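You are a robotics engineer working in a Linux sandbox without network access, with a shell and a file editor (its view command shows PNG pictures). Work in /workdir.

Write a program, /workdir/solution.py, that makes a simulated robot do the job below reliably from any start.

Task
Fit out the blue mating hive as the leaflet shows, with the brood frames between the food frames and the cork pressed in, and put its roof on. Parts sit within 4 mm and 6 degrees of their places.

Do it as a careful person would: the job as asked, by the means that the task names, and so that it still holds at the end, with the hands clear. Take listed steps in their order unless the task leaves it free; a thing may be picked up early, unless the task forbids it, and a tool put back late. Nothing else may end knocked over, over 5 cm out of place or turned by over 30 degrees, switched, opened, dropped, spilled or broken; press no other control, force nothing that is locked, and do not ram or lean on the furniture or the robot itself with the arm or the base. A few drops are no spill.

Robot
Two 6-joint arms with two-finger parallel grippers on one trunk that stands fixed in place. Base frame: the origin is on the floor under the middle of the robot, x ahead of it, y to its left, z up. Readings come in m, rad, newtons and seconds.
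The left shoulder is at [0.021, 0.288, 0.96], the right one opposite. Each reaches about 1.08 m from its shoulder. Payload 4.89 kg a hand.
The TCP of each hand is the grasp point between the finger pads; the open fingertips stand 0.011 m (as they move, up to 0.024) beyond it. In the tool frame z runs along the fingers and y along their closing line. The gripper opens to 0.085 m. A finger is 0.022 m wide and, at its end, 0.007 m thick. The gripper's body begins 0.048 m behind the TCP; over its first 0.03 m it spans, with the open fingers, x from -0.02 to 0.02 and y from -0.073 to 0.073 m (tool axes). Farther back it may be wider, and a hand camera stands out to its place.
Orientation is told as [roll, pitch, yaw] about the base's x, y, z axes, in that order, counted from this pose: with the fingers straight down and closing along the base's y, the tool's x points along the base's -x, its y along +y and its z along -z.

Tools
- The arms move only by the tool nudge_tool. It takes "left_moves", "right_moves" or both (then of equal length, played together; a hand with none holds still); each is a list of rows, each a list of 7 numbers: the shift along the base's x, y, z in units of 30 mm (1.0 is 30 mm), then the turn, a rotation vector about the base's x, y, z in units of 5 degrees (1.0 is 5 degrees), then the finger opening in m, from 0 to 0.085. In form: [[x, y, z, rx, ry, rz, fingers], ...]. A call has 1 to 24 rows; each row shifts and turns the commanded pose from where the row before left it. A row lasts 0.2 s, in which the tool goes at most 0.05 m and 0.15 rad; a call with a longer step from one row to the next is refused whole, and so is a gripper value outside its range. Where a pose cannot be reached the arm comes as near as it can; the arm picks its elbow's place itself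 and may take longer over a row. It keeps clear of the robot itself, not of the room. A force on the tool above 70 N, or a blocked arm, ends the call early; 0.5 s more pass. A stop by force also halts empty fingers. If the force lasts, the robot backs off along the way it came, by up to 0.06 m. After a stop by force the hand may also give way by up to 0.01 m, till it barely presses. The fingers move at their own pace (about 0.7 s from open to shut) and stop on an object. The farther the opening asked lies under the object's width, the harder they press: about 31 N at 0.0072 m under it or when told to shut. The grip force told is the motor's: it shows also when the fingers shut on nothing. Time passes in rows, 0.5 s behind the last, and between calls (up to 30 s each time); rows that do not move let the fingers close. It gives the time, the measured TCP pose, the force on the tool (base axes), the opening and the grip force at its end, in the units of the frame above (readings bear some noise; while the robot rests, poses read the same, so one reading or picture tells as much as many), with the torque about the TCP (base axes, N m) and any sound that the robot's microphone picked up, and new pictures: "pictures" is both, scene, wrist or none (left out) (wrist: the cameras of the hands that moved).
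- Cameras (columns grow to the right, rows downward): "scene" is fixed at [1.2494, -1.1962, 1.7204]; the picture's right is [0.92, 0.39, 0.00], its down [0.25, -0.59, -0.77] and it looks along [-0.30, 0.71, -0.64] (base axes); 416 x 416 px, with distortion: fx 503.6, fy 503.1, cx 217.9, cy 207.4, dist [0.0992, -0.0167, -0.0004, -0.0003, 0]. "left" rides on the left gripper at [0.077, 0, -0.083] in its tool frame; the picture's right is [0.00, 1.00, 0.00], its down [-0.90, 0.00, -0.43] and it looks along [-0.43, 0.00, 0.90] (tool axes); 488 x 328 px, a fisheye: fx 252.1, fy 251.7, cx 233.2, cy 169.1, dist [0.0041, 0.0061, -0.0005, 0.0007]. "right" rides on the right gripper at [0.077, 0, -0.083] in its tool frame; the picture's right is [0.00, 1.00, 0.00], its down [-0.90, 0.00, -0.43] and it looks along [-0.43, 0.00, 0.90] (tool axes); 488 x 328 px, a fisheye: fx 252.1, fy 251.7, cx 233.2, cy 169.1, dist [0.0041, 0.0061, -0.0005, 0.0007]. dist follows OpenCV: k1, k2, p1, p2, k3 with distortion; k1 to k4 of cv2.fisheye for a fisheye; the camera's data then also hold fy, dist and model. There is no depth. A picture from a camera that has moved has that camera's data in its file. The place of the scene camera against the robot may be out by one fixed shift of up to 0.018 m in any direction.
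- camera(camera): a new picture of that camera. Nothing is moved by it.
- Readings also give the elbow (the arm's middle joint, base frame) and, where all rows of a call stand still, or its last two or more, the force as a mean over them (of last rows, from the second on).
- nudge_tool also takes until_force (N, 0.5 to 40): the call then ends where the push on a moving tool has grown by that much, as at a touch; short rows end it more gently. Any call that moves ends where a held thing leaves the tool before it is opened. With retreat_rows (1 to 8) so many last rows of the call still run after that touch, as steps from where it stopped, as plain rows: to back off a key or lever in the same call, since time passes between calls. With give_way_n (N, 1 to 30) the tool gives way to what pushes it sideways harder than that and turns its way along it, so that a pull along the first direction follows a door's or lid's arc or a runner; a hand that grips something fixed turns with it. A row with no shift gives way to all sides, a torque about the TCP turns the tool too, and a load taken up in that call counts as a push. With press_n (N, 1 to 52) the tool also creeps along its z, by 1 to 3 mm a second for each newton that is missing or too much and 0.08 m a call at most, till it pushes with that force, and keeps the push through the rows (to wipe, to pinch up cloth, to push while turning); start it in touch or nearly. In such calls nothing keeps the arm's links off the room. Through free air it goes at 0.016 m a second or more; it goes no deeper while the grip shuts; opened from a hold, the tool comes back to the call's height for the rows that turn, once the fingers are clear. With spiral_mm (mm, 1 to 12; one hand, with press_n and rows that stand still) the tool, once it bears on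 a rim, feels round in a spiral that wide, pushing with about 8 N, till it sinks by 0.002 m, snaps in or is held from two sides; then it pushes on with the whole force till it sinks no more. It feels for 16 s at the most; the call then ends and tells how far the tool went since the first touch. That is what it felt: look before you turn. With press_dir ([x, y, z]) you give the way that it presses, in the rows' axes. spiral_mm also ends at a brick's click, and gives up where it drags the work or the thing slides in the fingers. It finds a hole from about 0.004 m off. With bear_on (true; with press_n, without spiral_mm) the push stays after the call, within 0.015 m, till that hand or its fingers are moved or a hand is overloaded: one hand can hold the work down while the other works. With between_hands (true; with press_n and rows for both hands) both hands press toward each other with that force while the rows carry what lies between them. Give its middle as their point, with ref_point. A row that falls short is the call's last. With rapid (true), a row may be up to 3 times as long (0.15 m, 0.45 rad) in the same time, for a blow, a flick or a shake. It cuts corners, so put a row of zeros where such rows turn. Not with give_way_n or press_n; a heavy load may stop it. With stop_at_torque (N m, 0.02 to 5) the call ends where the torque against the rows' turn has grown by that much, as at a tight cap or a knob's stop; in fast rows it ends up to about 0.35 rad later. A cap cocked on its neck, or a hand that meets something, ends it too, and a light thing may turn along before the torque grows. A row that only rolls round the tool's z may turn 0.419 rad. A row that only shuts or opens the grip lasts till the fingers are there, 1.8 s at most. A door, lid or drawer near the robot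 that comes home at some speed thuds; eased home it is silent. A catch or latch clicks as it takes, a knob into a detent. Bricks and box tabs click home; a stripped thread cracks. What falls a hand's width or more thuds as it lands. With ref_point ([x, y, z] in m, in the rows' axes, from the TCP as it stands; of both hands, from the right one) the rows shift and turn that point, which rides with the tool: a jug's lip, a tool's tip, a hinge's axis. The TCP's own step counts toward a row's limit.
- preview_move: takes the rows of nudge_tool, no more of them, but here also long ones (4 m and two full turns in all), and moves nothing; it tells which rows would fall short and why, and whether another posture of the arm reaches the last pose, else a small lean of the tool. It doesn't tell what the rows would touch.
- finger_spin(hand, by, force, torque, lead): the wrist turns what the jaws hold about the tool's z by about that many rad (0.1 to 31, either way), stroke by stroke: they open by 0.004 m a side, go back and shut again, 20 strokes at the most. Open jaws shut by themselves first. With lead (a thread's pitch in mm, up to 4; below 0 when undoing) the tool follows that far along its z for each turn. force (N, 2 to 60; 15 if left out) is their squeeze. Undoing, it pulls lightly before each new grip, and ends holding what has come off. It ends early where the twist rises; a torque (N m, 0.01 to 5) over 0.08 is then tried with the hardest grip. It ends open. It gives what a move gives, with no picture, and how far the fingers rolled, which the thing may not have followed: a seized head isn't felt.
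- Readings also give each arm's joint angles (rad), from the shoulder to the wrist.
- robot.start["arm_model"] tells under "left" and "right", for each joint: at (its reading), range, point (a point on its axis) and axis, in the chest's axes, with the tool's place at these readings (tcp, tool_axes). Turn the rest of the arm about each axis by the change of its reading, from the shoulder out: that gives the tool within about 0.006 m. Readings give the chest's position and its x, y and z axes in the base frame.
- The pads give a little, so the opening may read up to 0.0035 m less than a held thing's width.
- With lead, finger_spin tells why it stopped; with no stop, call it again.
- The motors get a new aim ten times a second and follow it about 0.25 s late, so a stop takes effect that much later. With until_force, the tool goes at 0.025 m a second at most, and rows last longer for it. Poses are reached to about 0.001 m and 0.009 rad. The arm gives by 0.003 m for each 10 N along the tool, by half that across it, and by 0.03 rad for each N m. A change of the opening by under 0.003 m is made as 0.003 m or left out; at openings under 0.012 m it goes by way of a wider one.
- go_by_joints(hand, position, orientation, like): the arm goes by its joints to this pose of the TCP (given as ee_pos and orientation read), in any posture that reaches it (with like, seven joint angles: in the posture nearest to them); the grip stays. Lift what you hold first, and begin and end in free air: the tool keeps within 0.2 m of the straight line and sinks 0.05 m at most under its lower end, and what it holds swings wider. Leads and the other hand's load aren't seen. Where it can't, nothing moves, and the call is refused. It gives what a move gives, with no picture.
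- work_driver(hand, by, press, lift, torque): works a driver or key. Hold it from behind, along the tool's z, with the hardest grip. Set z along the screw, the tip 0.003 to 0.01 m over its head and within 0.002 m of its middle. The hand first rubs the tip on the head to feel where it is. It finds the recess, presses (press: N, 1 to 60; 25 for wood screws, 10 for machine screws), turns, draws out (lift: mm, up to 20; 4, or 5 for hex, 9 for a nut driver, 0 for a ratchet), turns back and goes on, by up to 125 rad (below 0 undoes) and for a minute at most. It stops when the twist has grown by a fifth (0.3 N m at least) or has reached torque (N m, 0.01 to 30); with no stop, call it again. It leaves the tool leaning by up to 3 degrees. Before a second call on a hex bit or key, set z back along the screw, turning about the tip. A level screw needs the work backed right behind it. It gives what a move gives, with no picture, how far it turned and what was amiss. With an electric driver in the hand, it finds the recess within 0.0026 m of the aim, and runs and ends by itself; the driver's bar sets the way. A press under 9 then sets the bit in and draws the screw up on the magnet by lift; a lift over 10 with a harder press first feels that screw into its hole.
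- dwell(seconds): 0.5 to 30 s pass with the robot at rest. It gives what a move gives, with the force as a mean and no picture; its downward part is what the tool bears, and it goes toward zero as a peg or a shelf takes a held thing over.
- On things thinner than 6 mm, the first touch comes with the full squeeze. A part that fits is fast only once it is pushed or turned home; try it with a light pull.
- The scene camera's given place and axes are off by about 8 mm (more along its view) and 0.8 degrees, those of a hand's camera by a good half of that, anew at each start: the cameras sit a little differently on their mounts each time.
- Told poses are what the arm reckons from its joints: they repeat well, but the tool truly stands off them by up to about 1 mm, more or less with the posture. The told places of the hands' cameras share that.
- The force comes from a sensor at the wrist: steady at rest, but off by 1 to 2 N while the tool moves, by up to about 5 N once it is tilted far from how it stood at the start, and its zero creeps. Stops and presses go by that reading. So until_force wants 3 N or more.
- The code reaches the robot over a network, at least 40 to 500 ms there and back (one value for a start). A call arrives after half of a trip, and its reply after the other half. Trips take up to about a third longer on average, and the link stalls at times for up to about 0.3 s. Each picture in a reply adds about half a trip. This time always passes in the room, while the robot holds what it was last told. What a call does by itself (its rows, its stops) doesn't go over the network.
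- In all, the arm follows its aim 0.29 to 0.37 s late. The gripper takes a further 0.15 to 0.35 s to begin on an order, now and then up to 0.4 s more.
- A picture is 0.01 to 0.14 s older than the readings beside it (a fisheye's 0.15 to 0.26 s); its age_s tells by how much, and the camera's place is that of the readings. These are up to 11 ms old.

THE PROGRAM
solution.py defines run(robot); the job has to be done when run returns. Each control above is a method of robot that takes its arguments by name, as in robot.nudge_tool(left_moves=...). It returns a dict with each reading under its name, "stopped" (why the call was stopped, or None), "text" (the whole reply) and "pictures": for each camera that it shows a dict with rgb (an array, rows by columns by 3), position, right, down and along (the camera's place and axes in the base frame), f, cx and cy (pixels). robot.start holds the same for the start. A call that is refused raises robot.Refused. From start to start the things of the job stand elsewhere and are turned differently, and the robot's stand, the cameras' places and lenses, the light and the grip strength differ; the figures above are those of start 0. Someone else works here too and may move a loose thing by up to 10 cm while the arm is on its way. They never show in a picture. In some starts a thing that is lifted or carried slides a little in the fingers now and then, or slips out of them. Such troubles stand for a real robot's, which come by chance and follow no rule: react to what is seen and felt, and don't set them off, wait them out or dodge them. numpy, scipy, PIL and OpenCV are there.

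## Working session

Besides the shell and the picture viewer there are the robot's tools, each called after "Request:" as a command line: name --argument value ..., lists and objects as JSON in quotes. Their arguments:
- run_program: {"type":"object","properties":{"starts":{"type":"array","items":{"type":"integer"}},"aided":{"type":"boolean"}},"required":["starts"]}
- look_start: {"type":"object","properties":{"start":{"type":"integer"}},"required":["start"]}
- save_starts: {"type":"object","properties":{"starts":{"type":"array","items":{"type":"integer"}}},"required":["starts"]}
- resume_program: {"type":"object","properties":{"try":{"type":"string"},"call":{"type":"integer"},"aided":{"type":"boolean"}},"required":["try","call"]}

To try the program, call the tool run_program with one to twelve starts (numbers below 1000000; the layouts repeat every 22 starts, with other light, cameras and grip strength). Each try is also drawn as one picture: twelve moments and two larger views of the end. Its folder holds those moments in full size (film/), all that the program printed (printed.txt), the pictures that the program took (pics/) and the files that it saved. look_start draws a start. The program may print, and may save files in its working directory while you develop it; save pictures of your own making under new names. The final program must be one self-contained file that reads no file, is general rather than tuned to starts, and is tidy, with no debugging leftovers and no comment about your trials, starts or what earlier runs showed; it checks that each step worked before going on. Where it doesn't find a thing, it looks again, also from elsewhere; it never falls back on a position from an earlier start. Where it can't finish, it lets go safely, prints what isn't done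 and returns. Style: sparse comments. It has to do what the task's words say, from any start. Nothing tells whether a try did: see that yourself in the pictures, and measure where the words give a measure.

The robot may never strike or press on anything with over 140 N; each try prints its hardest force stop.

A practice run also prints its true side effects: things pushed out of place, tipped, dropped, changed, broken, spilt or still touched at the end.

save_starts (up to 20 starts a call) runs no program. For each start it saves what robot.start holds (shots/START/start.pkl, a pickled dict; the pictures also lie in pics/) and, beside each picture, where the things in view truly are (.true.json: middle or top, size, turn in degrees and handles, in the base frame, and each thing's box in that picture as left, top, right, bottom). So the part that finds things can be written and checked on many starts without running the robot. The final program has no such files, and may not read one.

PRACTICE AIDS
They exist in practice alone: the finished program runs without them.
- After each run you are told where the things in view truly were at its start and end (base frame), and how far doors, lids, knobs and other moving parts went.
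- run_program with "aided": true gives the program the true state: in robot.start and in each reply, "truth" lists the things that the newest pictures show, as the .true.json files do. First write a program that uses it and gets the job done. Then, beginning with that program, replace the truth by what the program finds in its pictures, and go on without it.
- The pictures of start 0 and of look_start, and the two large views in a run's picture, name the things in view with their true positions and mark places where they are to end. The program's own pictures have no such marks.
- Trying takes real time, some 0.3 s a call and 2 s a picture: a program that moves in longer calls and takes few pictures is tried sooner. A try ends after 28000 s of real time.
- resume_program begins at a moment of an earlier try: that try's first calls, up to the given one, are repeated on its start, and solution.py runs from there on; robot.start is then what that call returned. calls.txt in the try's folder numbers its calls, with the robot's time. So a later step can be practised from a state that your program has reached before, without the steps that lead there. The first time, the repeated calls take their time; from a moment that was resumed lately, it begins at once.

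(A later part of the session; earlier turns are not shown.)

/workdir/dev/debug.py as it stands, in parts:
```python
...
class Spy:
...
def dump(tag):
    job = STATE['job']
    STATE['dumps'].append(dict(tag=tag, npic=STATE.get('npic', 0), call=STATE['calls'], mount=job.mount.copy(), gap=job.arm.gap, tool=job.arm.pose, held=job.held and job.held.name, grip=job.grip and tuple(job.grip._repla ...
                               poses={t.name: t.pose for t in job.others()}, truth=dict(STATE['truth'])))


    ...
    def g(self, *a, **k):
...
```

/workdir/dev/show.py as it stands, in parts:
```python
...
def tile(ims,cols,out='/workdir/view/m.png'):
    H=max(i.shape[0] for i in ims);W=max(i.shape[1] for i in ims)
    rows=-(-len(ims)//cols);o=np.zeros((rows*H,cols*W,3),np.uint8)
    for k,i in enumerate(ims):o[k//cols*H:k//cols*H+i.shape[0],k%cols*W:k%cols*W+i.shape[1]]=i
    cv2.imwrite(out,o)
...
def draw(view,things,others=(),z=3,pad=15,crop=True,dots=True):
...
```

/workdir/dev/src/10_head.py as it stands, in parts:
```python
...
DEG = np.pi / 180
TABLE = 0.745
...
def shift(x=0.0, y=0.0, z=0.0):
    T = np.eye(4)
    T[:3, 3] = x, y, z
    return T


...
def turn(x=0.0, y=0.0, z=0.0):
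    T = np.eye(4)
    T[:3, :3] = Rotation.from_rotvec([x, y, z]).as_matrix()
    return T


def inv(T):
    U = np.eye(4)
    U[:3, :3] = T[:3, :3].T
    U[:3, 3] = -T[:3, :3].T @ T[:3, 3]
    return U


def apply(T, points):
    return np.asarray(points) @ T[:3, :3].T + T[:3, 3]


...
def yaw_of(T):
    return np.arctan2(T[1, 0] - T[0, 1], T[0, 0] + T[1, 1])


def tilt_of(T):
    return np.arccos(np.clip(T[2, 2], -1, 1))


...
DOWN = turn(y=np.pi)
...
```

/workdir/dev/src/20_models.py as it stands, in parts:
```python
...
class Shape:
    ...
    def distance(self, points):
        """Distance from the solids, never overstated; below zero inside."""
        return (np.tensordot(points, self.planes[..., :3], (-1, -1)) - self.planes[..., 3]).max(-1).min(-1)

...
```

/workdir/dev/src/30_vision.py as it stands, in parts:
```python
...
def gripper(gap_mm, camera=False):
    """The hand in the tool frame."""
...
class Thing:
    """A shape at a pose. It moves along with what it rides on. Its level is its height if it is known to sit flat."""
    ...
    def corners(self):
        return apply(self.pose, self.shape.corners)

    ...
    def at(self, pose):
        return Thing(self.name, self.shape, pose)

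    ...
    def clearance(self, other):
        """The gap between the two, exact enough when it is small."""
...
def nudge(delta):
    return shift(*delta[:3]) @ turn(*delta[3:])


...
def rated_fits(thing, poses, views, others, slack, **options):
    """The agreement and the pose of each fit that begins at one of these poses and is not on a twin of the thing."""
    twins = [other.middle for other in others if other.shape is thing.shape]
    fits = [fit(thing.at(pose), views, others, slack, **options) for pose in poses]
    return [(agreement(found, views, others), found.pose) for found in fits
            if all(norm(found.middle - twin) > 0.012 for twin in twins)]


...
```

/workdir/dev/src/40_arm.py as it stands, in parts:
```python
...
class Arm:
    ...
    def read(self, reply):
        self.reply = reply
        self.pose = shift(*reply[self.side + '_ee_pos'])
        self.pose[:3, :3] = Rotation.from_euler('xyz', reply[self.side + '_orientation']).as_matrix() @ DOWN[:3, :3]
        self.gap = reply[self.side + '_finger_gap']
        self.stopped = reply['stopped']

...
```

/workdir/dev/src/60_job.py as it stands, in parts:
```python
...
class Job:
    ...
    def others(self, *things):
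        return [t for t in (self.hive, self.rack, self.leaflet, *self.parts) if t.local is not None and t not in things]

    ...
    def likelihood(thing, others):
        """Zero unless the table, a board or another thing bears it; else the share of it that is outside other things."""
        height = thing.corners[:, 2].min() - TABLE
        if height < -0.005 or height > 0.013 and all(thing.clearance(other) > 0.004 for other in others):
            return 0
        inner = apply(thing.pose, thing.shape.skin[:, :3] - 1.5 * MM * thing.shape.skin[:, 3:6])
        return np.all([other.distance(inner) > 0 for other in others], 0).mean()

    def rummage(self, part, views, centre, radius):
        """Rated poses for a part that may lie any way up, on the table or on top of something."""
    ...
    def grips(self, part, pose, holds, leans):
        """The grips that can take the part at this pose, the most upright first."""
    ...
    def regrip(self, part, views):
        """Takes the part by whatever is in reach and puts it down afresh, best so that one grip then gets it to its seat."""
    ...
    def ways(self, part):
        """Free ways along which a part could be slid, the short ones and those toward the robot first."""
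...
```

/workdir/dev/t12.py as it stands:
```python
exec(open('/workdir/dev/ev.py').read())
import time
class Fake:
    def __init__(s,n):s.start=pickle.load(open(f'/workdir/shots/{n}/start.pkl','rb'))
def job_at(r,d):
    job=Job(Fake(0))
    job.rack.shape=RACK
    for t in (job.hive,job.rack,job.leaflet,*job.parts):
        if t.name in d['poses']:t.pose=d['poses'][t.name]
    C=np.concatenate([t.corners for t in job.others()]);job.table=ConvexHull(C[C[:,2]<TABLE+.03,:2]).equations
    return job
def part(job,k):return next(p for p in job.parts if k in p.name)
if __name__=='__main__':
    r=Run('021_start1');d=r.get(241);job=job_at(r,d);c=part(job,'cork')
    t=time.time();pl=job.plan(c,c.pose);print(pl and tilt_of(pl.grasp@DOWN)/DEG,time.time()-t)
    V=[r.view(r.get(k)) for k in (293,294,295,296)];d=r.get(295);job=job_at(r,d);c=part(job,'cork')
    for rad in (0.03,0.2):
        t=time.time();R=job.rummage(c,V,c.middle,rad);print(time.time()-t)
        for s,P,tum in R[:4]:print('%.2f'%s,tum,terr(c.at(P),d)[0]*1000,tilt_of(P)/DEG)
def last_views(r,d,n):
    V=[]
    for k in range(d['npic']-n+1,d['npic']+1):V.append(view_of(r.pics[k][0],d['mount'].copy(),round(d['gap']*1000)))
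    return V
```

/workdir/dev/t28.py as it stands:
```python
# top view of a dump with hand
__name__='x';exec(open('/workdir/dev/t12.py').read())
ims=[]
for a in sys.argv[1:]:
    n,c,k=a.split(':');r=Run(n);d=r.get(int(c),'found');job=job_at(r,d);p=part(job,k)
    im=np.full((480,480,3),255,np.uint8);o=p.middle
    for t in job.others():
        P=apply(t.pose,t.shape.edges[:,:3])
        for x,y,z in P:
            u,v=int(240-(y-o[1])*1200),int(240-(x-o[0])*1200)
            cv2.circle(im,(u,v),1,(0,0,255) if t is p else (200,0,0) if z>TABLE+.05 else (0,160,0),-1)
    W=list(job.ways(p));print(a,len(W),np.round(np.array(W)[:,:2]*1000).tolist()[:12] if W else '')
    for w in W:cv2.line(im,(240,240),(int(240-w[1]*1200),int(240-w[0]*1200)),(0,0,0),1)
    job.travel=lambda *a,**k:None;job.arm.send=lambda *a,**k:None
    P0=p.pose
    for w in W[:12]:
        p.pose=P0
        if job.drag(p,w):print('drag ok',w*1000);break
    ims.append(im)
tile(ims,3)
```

View /workdir/view/m.png

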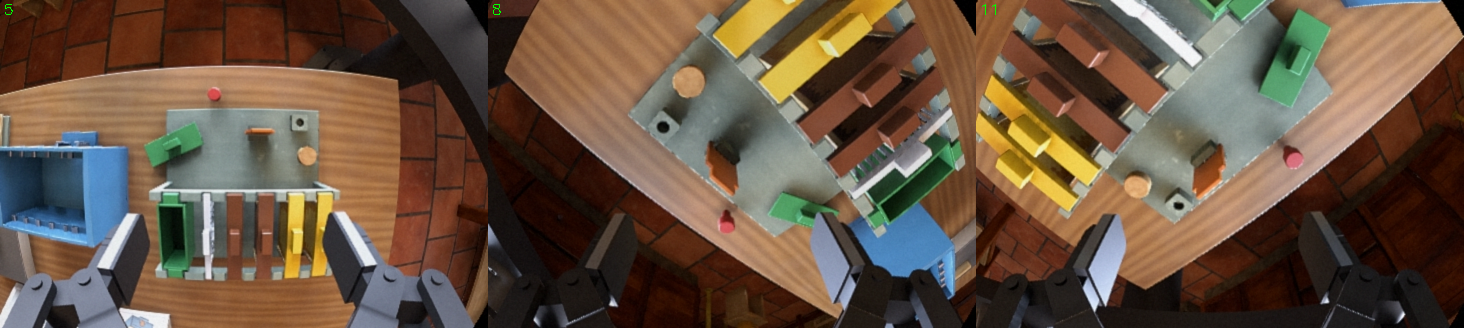

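```bash
cd /workdir; cat dev/ev.py dev/show.py; ls runs/039_start206/pics | sed -n 1,3p; sed -n 100,116p runs/039_start206/calls.txt | cut -c1-150
```

```text
exec(open('/workdir/dev/show.py').read())
np.set_printoptions(precision=1,suppress=True,linewidth=200,formatter={'float':lambda x:'%5.1f'%x})
TRUE={v:k for k,v in SH.items()}
def centre(t):return apply(t.pose,(t.shape.corners.max(0)+t.shape.corners.min(0))/2)
def terr(t,d):
    x=min(d['truth'][TRUE[t.shape]],key=lambda x:norm(np.array(x['centre'])-centre(t)))
    return centre(t)-x['centre'],x
def cases(pats,test):
    for pat in pats:
        for dr in sorted(glob.glob(f'/workdir/runs/{pat}')):
            if not glob.glob(dr+'/dumps.pkl'):continue
            r=Run(dr.split('/')[-1]);seen=set()
            for d in r.dumps:
                if test(d) and (d['npic'],d['tag']) not in seen:
                    seen.add((d['npic'],d['tag']));yield dr.split('/')[-1],r,d
import sys,glob,json,importlib;sys.path.insert(0,'/workdir/dev');sys.path.insert(0,'/workdir')
import numpy as np,cv2
exec(open('/workdir/dev/src/10_head.py').read())
for f in sorted(glob.glob('/workdir/dev/src/[2-8]*.py')):exec(compile(open(f).read(),f,'exec'))
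from cam import load
from truth import truth
def tile(ims,cols,out='/workdir/view/m.png'):
    H=max(i.shape[0] for i in ims);W=max(i.shape[1] for i in ims)
    rows=-(-len(ims)//cols);o=np.zeros((rows*H,cols*W,3),np.uint8)
    for k,i in enumerate(ims):o[k//cols*H:k//cols*H+i.shape[0],k%cols*W:k%cols*W+i.shape[1]]=i
    cv2.imwrite(out,o)
SH={'hive body':HIVE,'frame feeder':FEEDER,'queen excluder':EXCLUDER,'food frame':FOOD,'brood frame':BROOD,'feeder lid':LID,'entrance slide':SLIDE,'inner cover':COVER,'queen cell holder':HOLDER,'hive roof':ROOF,'vent cork':CORK,'frame rack':RACK}
def tpose(t):
    s=SH[t['name']];c=(s.corners.max(0)+s.corners.min(0))/2
    if t['name']=='frame rack':c[:2]=0
    return shift(*t['centre'])@turn(z=t['yaw']*DEG)@shift(*-c)
CAM=np.eye(4);CAM[:3,:3]=np.array([[0,1,0],[-0.9025,0,-0.4307],[-0.4307,0,0.9025]]).T;CAM[:3,3]=0.077,0,-0.083
def view_of(path,mount=None,gap=85):
    p=load(path);v=View(p,mount)
    if 'scene' not in path:v.hands=[Thing('hand',gripper(gap),v.told@inv(CAM))]
    return v
def rundir(s):return sorted(glob.glob(f'/workdir/runs/01[01]_start{s}'))[0]
def survey(s,mount):return [view_of(f[:-4],mount) for f in sorted(glob.glob(rundir(s)+'/pics/*_right.png'))[1:]]
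def things_of(s):
    out={}
    for t in sorted(truth(s%22),key=lambda t:t['centre'][0]):
        if t['name'] in SH:
            n=t['name']+('2' if t['name'] in out else '')
            out[n]=Thing(n,SH[t['name']],tpose(t));out[n].truth=t
    return out
def draw(view,things,others=(),z=3,pad=15,crop=True,dots=True):
    im=cv2.resize(view.rgb[:,:,::-1].astype(np.uint8),None,fx=z,fy=z,interpolation=cv2.INTER_CUBIC);U=[]
    for t in things:
        E=t.shape.edges;P=apply(t.pose,E[:,:3]);R=t.pose[:3,:3];ray=P-view.pose[:3,3]
        n,m=E[:,6:9]@R.T,E[:,9:12]@R.T;a,b=(n*ray).sum(1)<0,(m*ray).sum(1)<0
        k=(a!=b)|a&((n*m).sum(1)<.7)
        h=view.hands
        if t in h:view.hands=[]
        k[k]=view.shows(P[k],t,[o for o in others if o.name!=t.name]);view.hands=h
        uv=(view.project(P[k])+.5)*z-.5;U.append(uv)
        for (u,v),o in zip(uv,(a!=b)[k]):
            if dots:im[int(round(v)):int(round(v))+2,int(round(u)):int(round(u))+2]=(255,0,255) if o else (0,255,255)
    U=np.concatenate(U)
    if crop and len(U):
        a=np.maximum(U.min(0)-pad*z,0).astype(int);b=(U.max(0)+pad*z).astype(int);im=im[a[1]:b[1],a[0]:b[0]]
    return im
def err(a,b):
    d=departure(inv(b)@a);return np.r_[d[:3]/MM,d[3:]/DEG]
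np.set_printoptions(precision=2,suppress=True,linewidth=200)
import pickle
NAMES={p.name:p.shape for p in kit(None)};NAMES.update(hive=HIVE,rack=RACK,leaflet=LEAFLET)
class Run:
    def __init__(s,pat):
        s.dir=sorted(glob.glob(f'/workdir/runs/*{pat}'))[-1];s.dumps=pickle.load(open(s.dir+'/dumps.pkl','rb'))
        s.pics=[(f[:-5],json.load(open(f))) for f in sorted(glob.glob(s.dir+'/pics/*_right.json'))]
    def get(s,call,tag=''):
        return [d for d in s.dumps if d['call']==call and tag in d['tag']][-1]
    def view(s,d):
        c=d['tool']@CAM
        if 'npic' in d:f=s.pics[d['npic']][0]
        else:f=min(s.pics,key=lambda p:norm(np.array(p[1]['position'])-c[:3,3])+norm(np.array(p[1]['right'])-c[:3,0]))[0]
        return view_of(f,d['mount'].copy(),round(d['gap']*1000))
    def things(s,d):return {n:Thing(n,NAMES[n],p) for n,p in d['poses'].items()}
def pic(run,call,names,z=3,pad=12,crop=True,dots=True):
    d=run.get(call);T=run.things(d);v=run.view(d)
    ts=[t for n,t in T.items() if any(k in n for k in names)]
    try:im=draw(v,ts,list(T.values()),z=z,pad=pad,crop=crop,dots=dots)
    except Exception:im=draw(v,ts,[],z=1,crop=False,dots=False)
    im=im.copy();cv2.putText(im,str(call),(3,14),0,.5,(0,255,0),1);return im
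000_left.json
000_left.png
000_right.json
100 302.8 s nudge_tool
101 304.6 s nudge_tool
102 306.7 s nudge_tool
103 308.3 s nudge_tool
104 311.6 s nudge_tool
105 316.2 s nudge_tool
106 321.1 s nudge_tool
107 323.4 s nudge_tool
108 328.0 s nudge_tool
109 332.6 s nudge_tool
110 363.8 s nudge_tool
111 368.4 s nudge_tool
112 374.2 s nudge_tool
113 376.2 s nudge_tool
114 380.8 s nudge_tool
115 413.5 s nudge_tool
116 415.3 s nudge_tool
```

```bash
cd /workdir; cat > dev/t31.py <<'E'
__name__='x';exec(open('/workdir/dev/t12.py').read())
r=Run('039_start206');d=r.get(109,'rummage');V=last_views(r,d,3);job=job_at(r,d);p=part(job,'first brood')
ims=[v.rgb[:,:,::-1].astype(np.uint8) for v in V]
d=r.get(114,'rummage');job=job_at(r,d);p=part(job,'first brood');print(p.middle*1000)
ims+=[draw(v,[p],job.others(p),z=1,crop=False) for v in last_views(r,d,4)[:3]]
for c in (121,132,146,150,201):
    d=r.get(c);print(c,part(job_at(r,d),'first brood').middle*1000)
tile(ims,3)
E
timeout 100 python3 dev/t31.py; grep -E '^\[(109|114|126|141)\]' runs/039_start206/log.txt
```

```text
[644.2 -402.4 815.2]
121 [686.3 -422.9 801.0]
132 [734.6 -37.7 797.8]
146 [732.1 -158.1 865.0]
150 [729.3 -160.5 852.1]
201 [732.7 -157.0 858.5]
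[109]   rummage first brood frame r0.2 n3 28s 
[109]     0.42 True at [ 644 -402  815] yaw -2.7 tilt 120.9 
[109]     0.41 True at [ 642 -401  814] yaw 38.3 tilt 35.0
[114]   rummage first brood frame r0.03 n4 27s 
[114]     0.23 True at [ 616 -429  807] yaw 142.5 tilt 154.4 
[114]     0.22 True at [ 617 -432  804] yaw 119.8 tilt 148.7
[126]   match rack True score 0.44 at [ 615 -121  795] yaw -44.9 tilt 0.1
[126]   rummage first brood frame r0.35 n4 51s 
[126]     0.27 True at [735 -38 798] yaw -92.9 tilt 153.1 
[126]     0.25 True at [745 -47 800] yaw 4.2 tilt 152.9
[141]   rummage first brood frame r0.35 n4 55s 
[141]     0.29 True at [ 732 -158  865] yaw -48.1 tilt 123.2 
[141]     0.28 True at [ 475 -276  793] yaw -130.1 tilt 172.3
```

View /workdir/view/m.png

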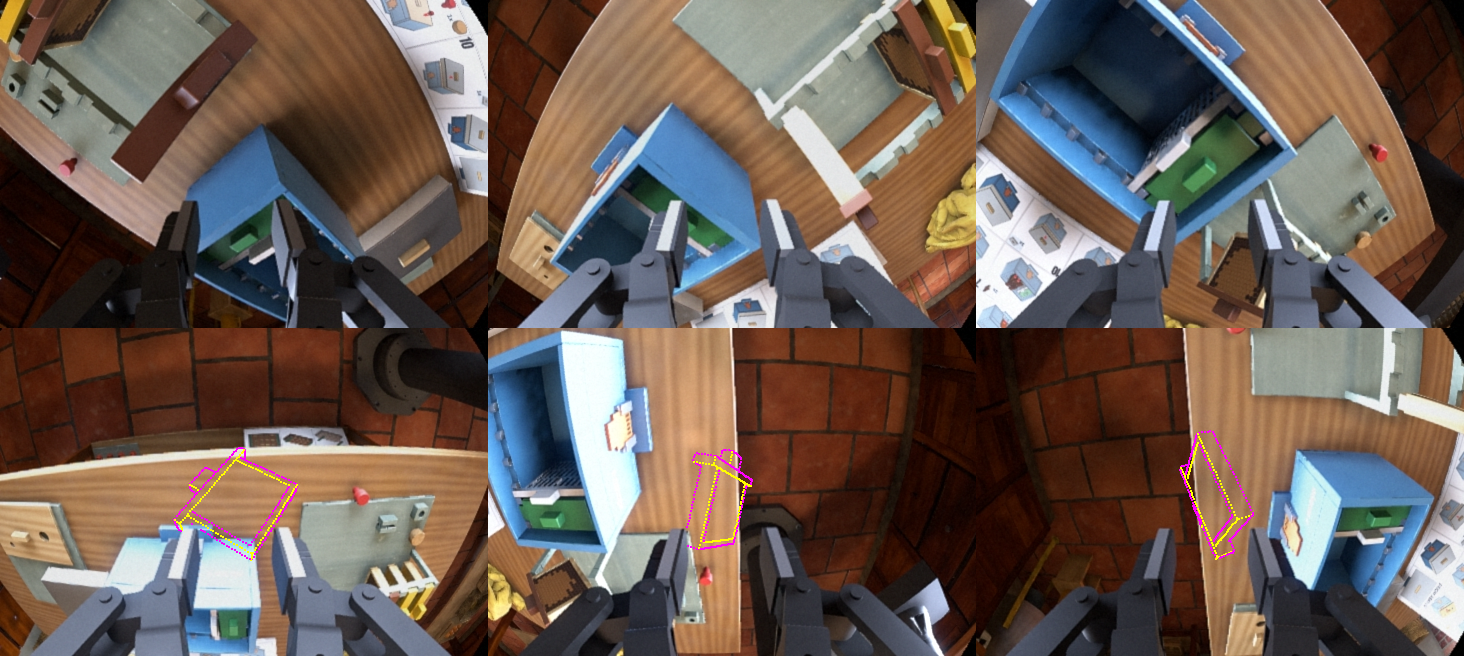

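```bash
cd /workdir; cat > dev/t31.py <<'E'
__name__='x';exec(open('/workdir/dev/t12.py').read())
r=Run('039_start206');d=r.get(146,'rummage');V=last_views(r,d,4);job=job_at(r,d);p=part(job,'first brood')
rng=np.random.default_rng(0);t=time.time()
G=[shift(.738,-.158,.864)@nudge(np.r_[0,0,0,Rotation.random(random_state=k).as_rotvec()])@shift(*-p.shape.middle) for k in range(150)]
F=sorted(rated_fits(p,G,V,job.others(p),(15,15,15,20,20,20),reaches=(10,7,5,4,3,2),pivot=shift(*p.shape.middle)),key=first,reverse=True)
print(time.time()-t)
for s,P in F[:8]:print('%.2f'%s,p.at(P).middle*1000,'%.0f %.0f'%(yaw_of(P)/DEG,tilt_of(P)/DEG),P[2,:3].round(2).tolist(),'%.2f'%job.likelihood(p.at(P),job.others(p)))
pickle.dump(F[0][1],open('/tmp/p206.pkl','wb'))
ims=[draw(v,[p.at(F[0][1])],job.others(p),z=2,crop=True,pad=25) for v in V]
ims+=[draw(v,[p.at(F[0][1])],job.others(p),z=2,crop=True,pad=25,dots=False) for v in V]
tile(ims,4)
E
timeout 200 python3 dev/t31.py
```

```text
46.37342596054077
0.26 [737.1 -156.7 865.1] 144 126 [0.1, 0.8, -0.59] 1.00
0.23 [734.4 -156.0 864.1] -35 152 [0.04, 0.46, -0.89] 1.00
0.19 [735.5 -152.1 863.7] -31 157 [0.03, 0.38, -0.92] 1.00
0.19 [735.0 -158.2 869.9] 131 19 [0.06, 0.32, 0.95] 0.99
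0.18 [735.4 -163.1 860.9] 169 150 [0.13, 0.48, -0.86] 1.00
0.18 [733.6 -163.7 862.9] 139 51 [0.06, -0.77, 0.63] 0.98
0.17 [733.2 -157.3 868.1] 130 3 [0.05, -0.0, 1.0] 1.00
0.16 [742.1 -154.8 853.8] 156 82 [0.12, 0.98, 0.14] 1.00
```

View /workdir/view/m.png

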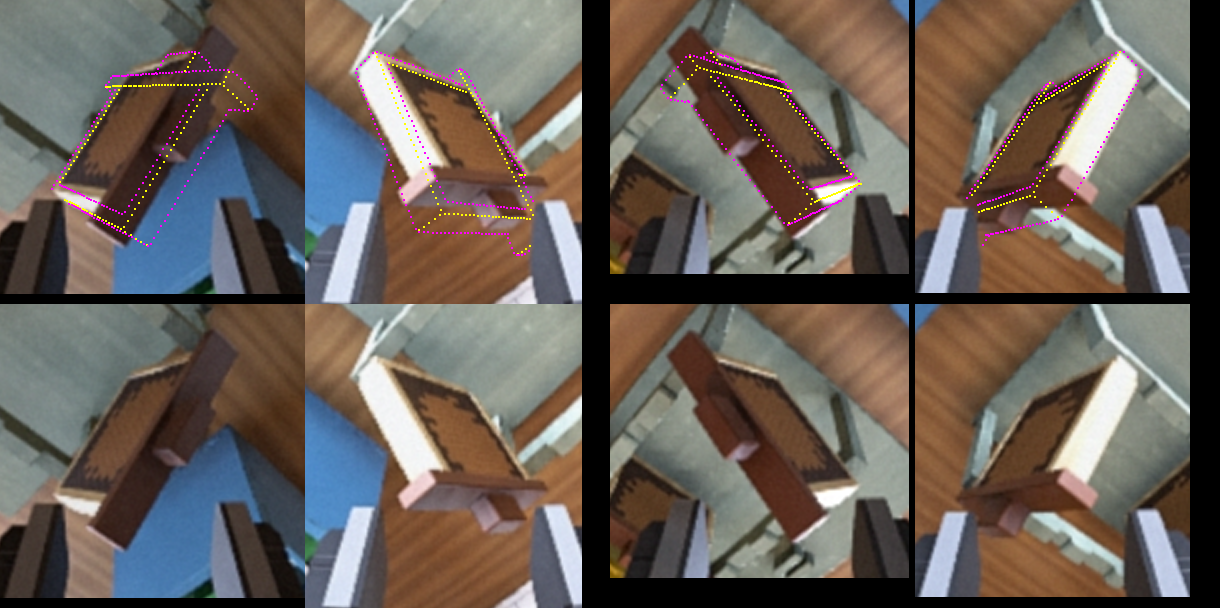

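```bash
cd /workdir; cat > dev/t31.py <<'E'
__name__='x';exec(open('/workdir/dev/t12.py').read())
r=Run('039_start206');d=r.get(146,'rummage');V=last_views(r,d,4);job=job_at(r,d);p=part(job,'first brood')
t=time.time()
G=[shift(.738,-.158,.864)@turn(z=-41*DEG)@turn(x=a*DEG)@turn(y=b*DEG)@shift(*-p.shape.middle) for a in (-60,-50,-40,-30,30,40,50,60) for b in (-10,0,10)]
F=sorted(rated_fits(p,G,V,job.others(p),(15,15,15,20,20,20),reaches=(10,7,5,4,3,2),pivot=shift(*p.shape.middle)),key=first,reverse=True)
print(time.time()-t)
for s,P in F[:5]:print('%.2f'%s,p.at(P).middle*1000,'%.0f %.0f'%(yaw_of(P)/DEG,tilt_of(P)/DEG),P[2,:3].round(2).tolist(),'%.2f'%job.likelihood(p.at(P),job.others(p)),p.at(P).corners[:,2].min()-TABLE)
pickle.dump(F[0][1],open('/tmp/p206.pkl','wb'))
ims=[draw(v,[p.at(F[0][1])],job.others(p),z=2,crop=True,pad=25) for v in V]
tile(ims,4)
import cProfile,pstats
pr=cProfile.Profile();pr.enable();job.rummage(p,V,p.middle,.03);pr.disable();pstats.Stats(pr).sort_stats('cumtime').print_stats(22)
E
timeout 200 python3 dev/t31.py | cut -c1-150
```

```text
8.04104495048523
0.39 [736.8 -156.0 862.8] -46 42 [-0.03, -0.66, 0.75] 1.00 0.0496023518168629
0.39 [736.8 -156.0 862.7] -46 42 [-0.03, -0.66, 0.75] 1.00 0.04952427151924188
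0.39 [736.8 -155.9 862.7] -46 42 [-0.03, -0.66, 0.75] 1.00 0.049545933173674284
0.39 [736.9 -155.9 862.7] -46 42 [-0.03, -0.66, 0.75] 1.00 0.04949411315142149
0.39 [736.9 -155.9 862.7] -46 42 [-0.03, -0.66, 0.75] 1.00 0.0494896688929124
         12514442 function calls (12514440 primitive calls) in 35.647 seconds

   Ordered by: cumulative time
   List reduced from 229 to 22 due to restriction <22>

   ncalls  tottime  percall  cumtime  percall filename:lineno(function)
        1    0.002    0.002   35.647   35.647 /workdir/dev/src/60_job.py:230(rummage)
        2    0.004    0.002   26.880   13.440 /workdir/dev/src/30_vision.py:306(rated_fits)
     1984    1.752    0.001   22.468    0.011 /workdir/dev/src/30_vision.py:154(trace)
       73    0.951    0.013   21.609    0.296 /workdir/dev/src/30_vision.py:200(fit)
     2736    1.363    0.000   17.492    0.006 /workdir/dev/src/30_vision.py:127(shows)
    43312    0.168    0.000    9.492    0.000 /workdir/dev/src/30_vision.py:53(hides)
        4    0.247    0.062    8.393    2.098 /workdir/dev/src/30_vision.py:243(search)
    43568    2.647    0.000    8.325    0.000 /workdir/dev/src/20_models.py:74(hides)
    18432    3.105    0.000    7.686    0.000 /workdir/dev/src/30_vision.py:280(gather)
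   411303    6.169    0.000    6.169    0.000 {method 'reduce' of 'numpy.ufunc' objects}
       72    0.061    0.001    5.262    0.073 /workdir/dev/src/30_vision.py:228(agreement)
     9440    1.629    0.000    4.125    0.000 /workdir/dev/src/30_vision.py:111(project)
   153825    0.258    0.000    2.894    0.000 <string>:66(norm)
      116    0.012    0.000    2.589    0.022 /workdir/dev/src/30_vision.py:252(layer)
      222    0.004    0.000    2.503    0.011 /workdir/dev/src/30_vision.py:263(colour_map)
   162092    2.114    0.000    2.148    0.000 <string>:46(apply)
    89074    0.080    0.000    2.027    0.000 {method 'max' of 'numpy.ndarray' objects}
        1    0.000    0.000    1.783    1.783 /workdir/dev/src/60_job.py:182(fits)
```

View /workdir/view/m.png

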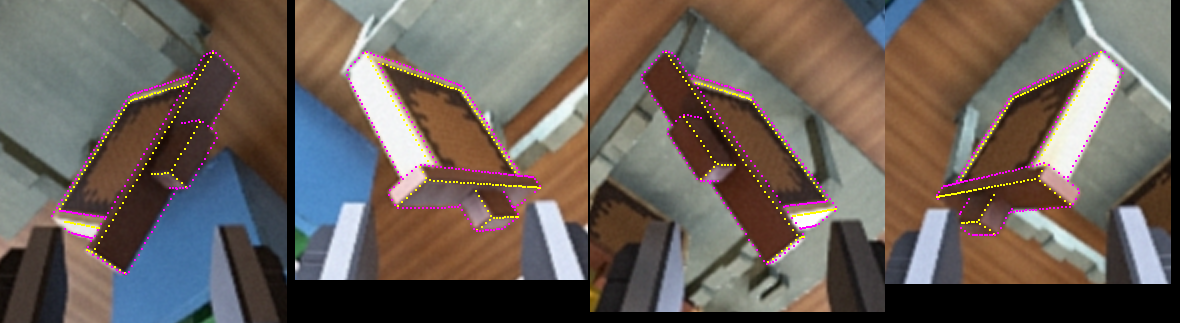

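```bash
cd /workdir; cat > dev/t32.py <<'E'
__name__='x';exec(open('/workdir/dev/t12.py').read())
r=Run('039_start212');d=r.get(165,'found');job=job_at(r,d);p=part(job,'first food');p.tumbled=True
print((inv(job.rack.pose)@p.pose).round(3))
t=time.time()
G=list(itertools.islice(job.grips(p,p.pose,p.holds,range(-180,180,10)),300));print(len(G),time.time()-t,collections.Counter(g.kind for g in G))
W=list(job.ways(p));print(len(W))
for c in (168,185,202,219):
    T=r.get(c)['tool'];print(c,(inv(job.rack.pose)@T)[:3,3]*1000,tilt_of(T@DOWN)/DEG,r.get(c)['gap'])
ims=[v.rgb[:,:,::-1].astype(np.uint8) for v in last_views(r,d,3)]
tile(ims,3)
E
timeout 200 python3 dev/t32.py | cut -c1-600; sed -n 165,170p runs/039_start212/calls.txt; cp view/m.png view/m2.png; timeout 100 python3 dev/t28.py 039_start212:165:"first food"; python3 -c "
import cv2,numpy as np
a=cv2.imread('/workdir/view/m2.png');b=cv2.imread('/workdir/view/m.png')[:,:480];b=cv2.resize(b,(328,328));cv2.imwrite('/workdir/view/m.png',np.hstack([a[:,:976],b]))"
```

```text
[[  0.0   0.7   0.7   0.1]
 [  0.0   0.7  -0.7   0.0]
 [ -1.0   0.0  -0.0   0.0]
 [  0.0   0.0   0.0   1.0]]
0 2.3373589515686035 Counter()
18
168 [147.3  36.4  82.4] 0.40514227609745634 0.0
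185 [147.2  36.4  82.5] 0.30854703810454553 0.0
202 [149.0  36.5  84.3] 0.36687139796056756 0.0
219 [148.1  36.6  82.9] 0.5729577951302697 0.0
165 560.2 s nudge_tool
166 596.4 s nudge_tool
167 597.4 s nudge_tool
168 602.2 s nudge_tool
169 606.4 s nudge_tool
170 610.8 s nudge_tool
039_start212:165:first food 18 [[-40.0, -2.0], [-38.0, 11.0], [-32.0, 24.0], [-22.0, 33.0], [-9.0, 39.0], [-60.0, -3.0], [-57.0, 17.0], [-48.0, 36.0], [-33.0, 50.0], [-14.0, 58.0], [7.0, 60.0], [-83.0, -36.0]]
drag ok [-39.9  -2.3   0.0]
```

View /workdir/view/m.png

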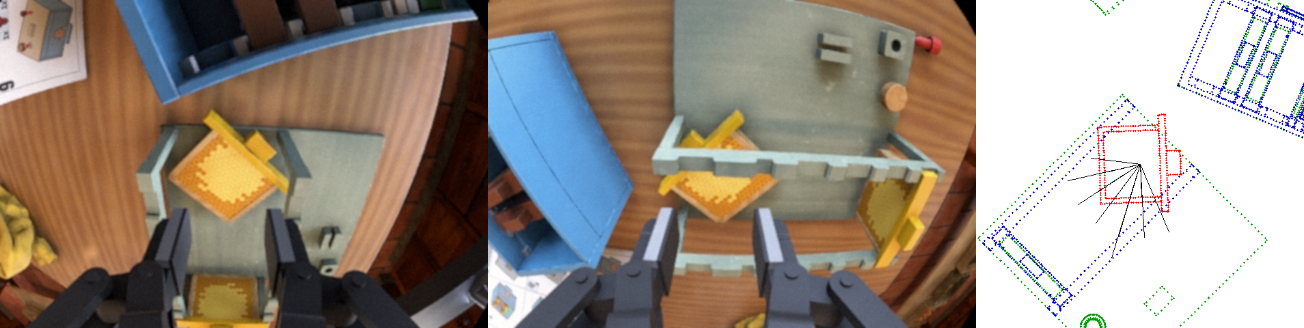

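```bash
cd /workdir; cat > dev/t32.py <<'E'
__name__='x';exec(open('/workdir/dev/t12.py').read())
r=Run('039_start212');d=r.get(165,'found');job=job_at(r,d);p=part(job,'first food');p.tumbled=True
T=r.get(168)['tool'];b=Thing('hand',gripper(0,camera=True),T)
print(yaw_of(T@DOWN)/DEG-yaw_of(job.rack.pose)/DEG,[(o.name,round(b.clearance(o)*1000,1)) for o in job.others() if b.clearance(o)<.03])
for o in (job.hive,job.rack):
    P=apply(inv(T)@o.pose,o.shape.edges[:,:3]);k=np.argsort(b.shape.distance(P))[:3];print(o.name,P[k]*1000)
def tr(T2,**k):print('travel',(inv(job.rack.pose)@T2)[:3,3]*1000,tilt_of(T2@DOWN)/DEG);raise SystemExit
job.travel=tr
job.regrip(p,[])
E
timeout 200 python3 dev/t32.py | cut -c1-600
```

```text
90.06060172438592 [('hive', np.float64(2.3)), ('rack', np.float64(17.3)), ('first brood frame', np.float64(20.0)), ('second brood frame', np.float64(13.5)), ('first food frame', np.float64(28.7))]
hive [[-19.5 -45.3 -46.1]
 [-23.2 -43.8 -46.1]
 [-15.8 -46.8 -46.0]]
rack [[ 31.3  44.3 -18.1]
 [ 31.3  38.3 -18.0]
 [ 31.3  32.2 -18.0]]
travel [148.2  36.1  67.5] 0.0
```

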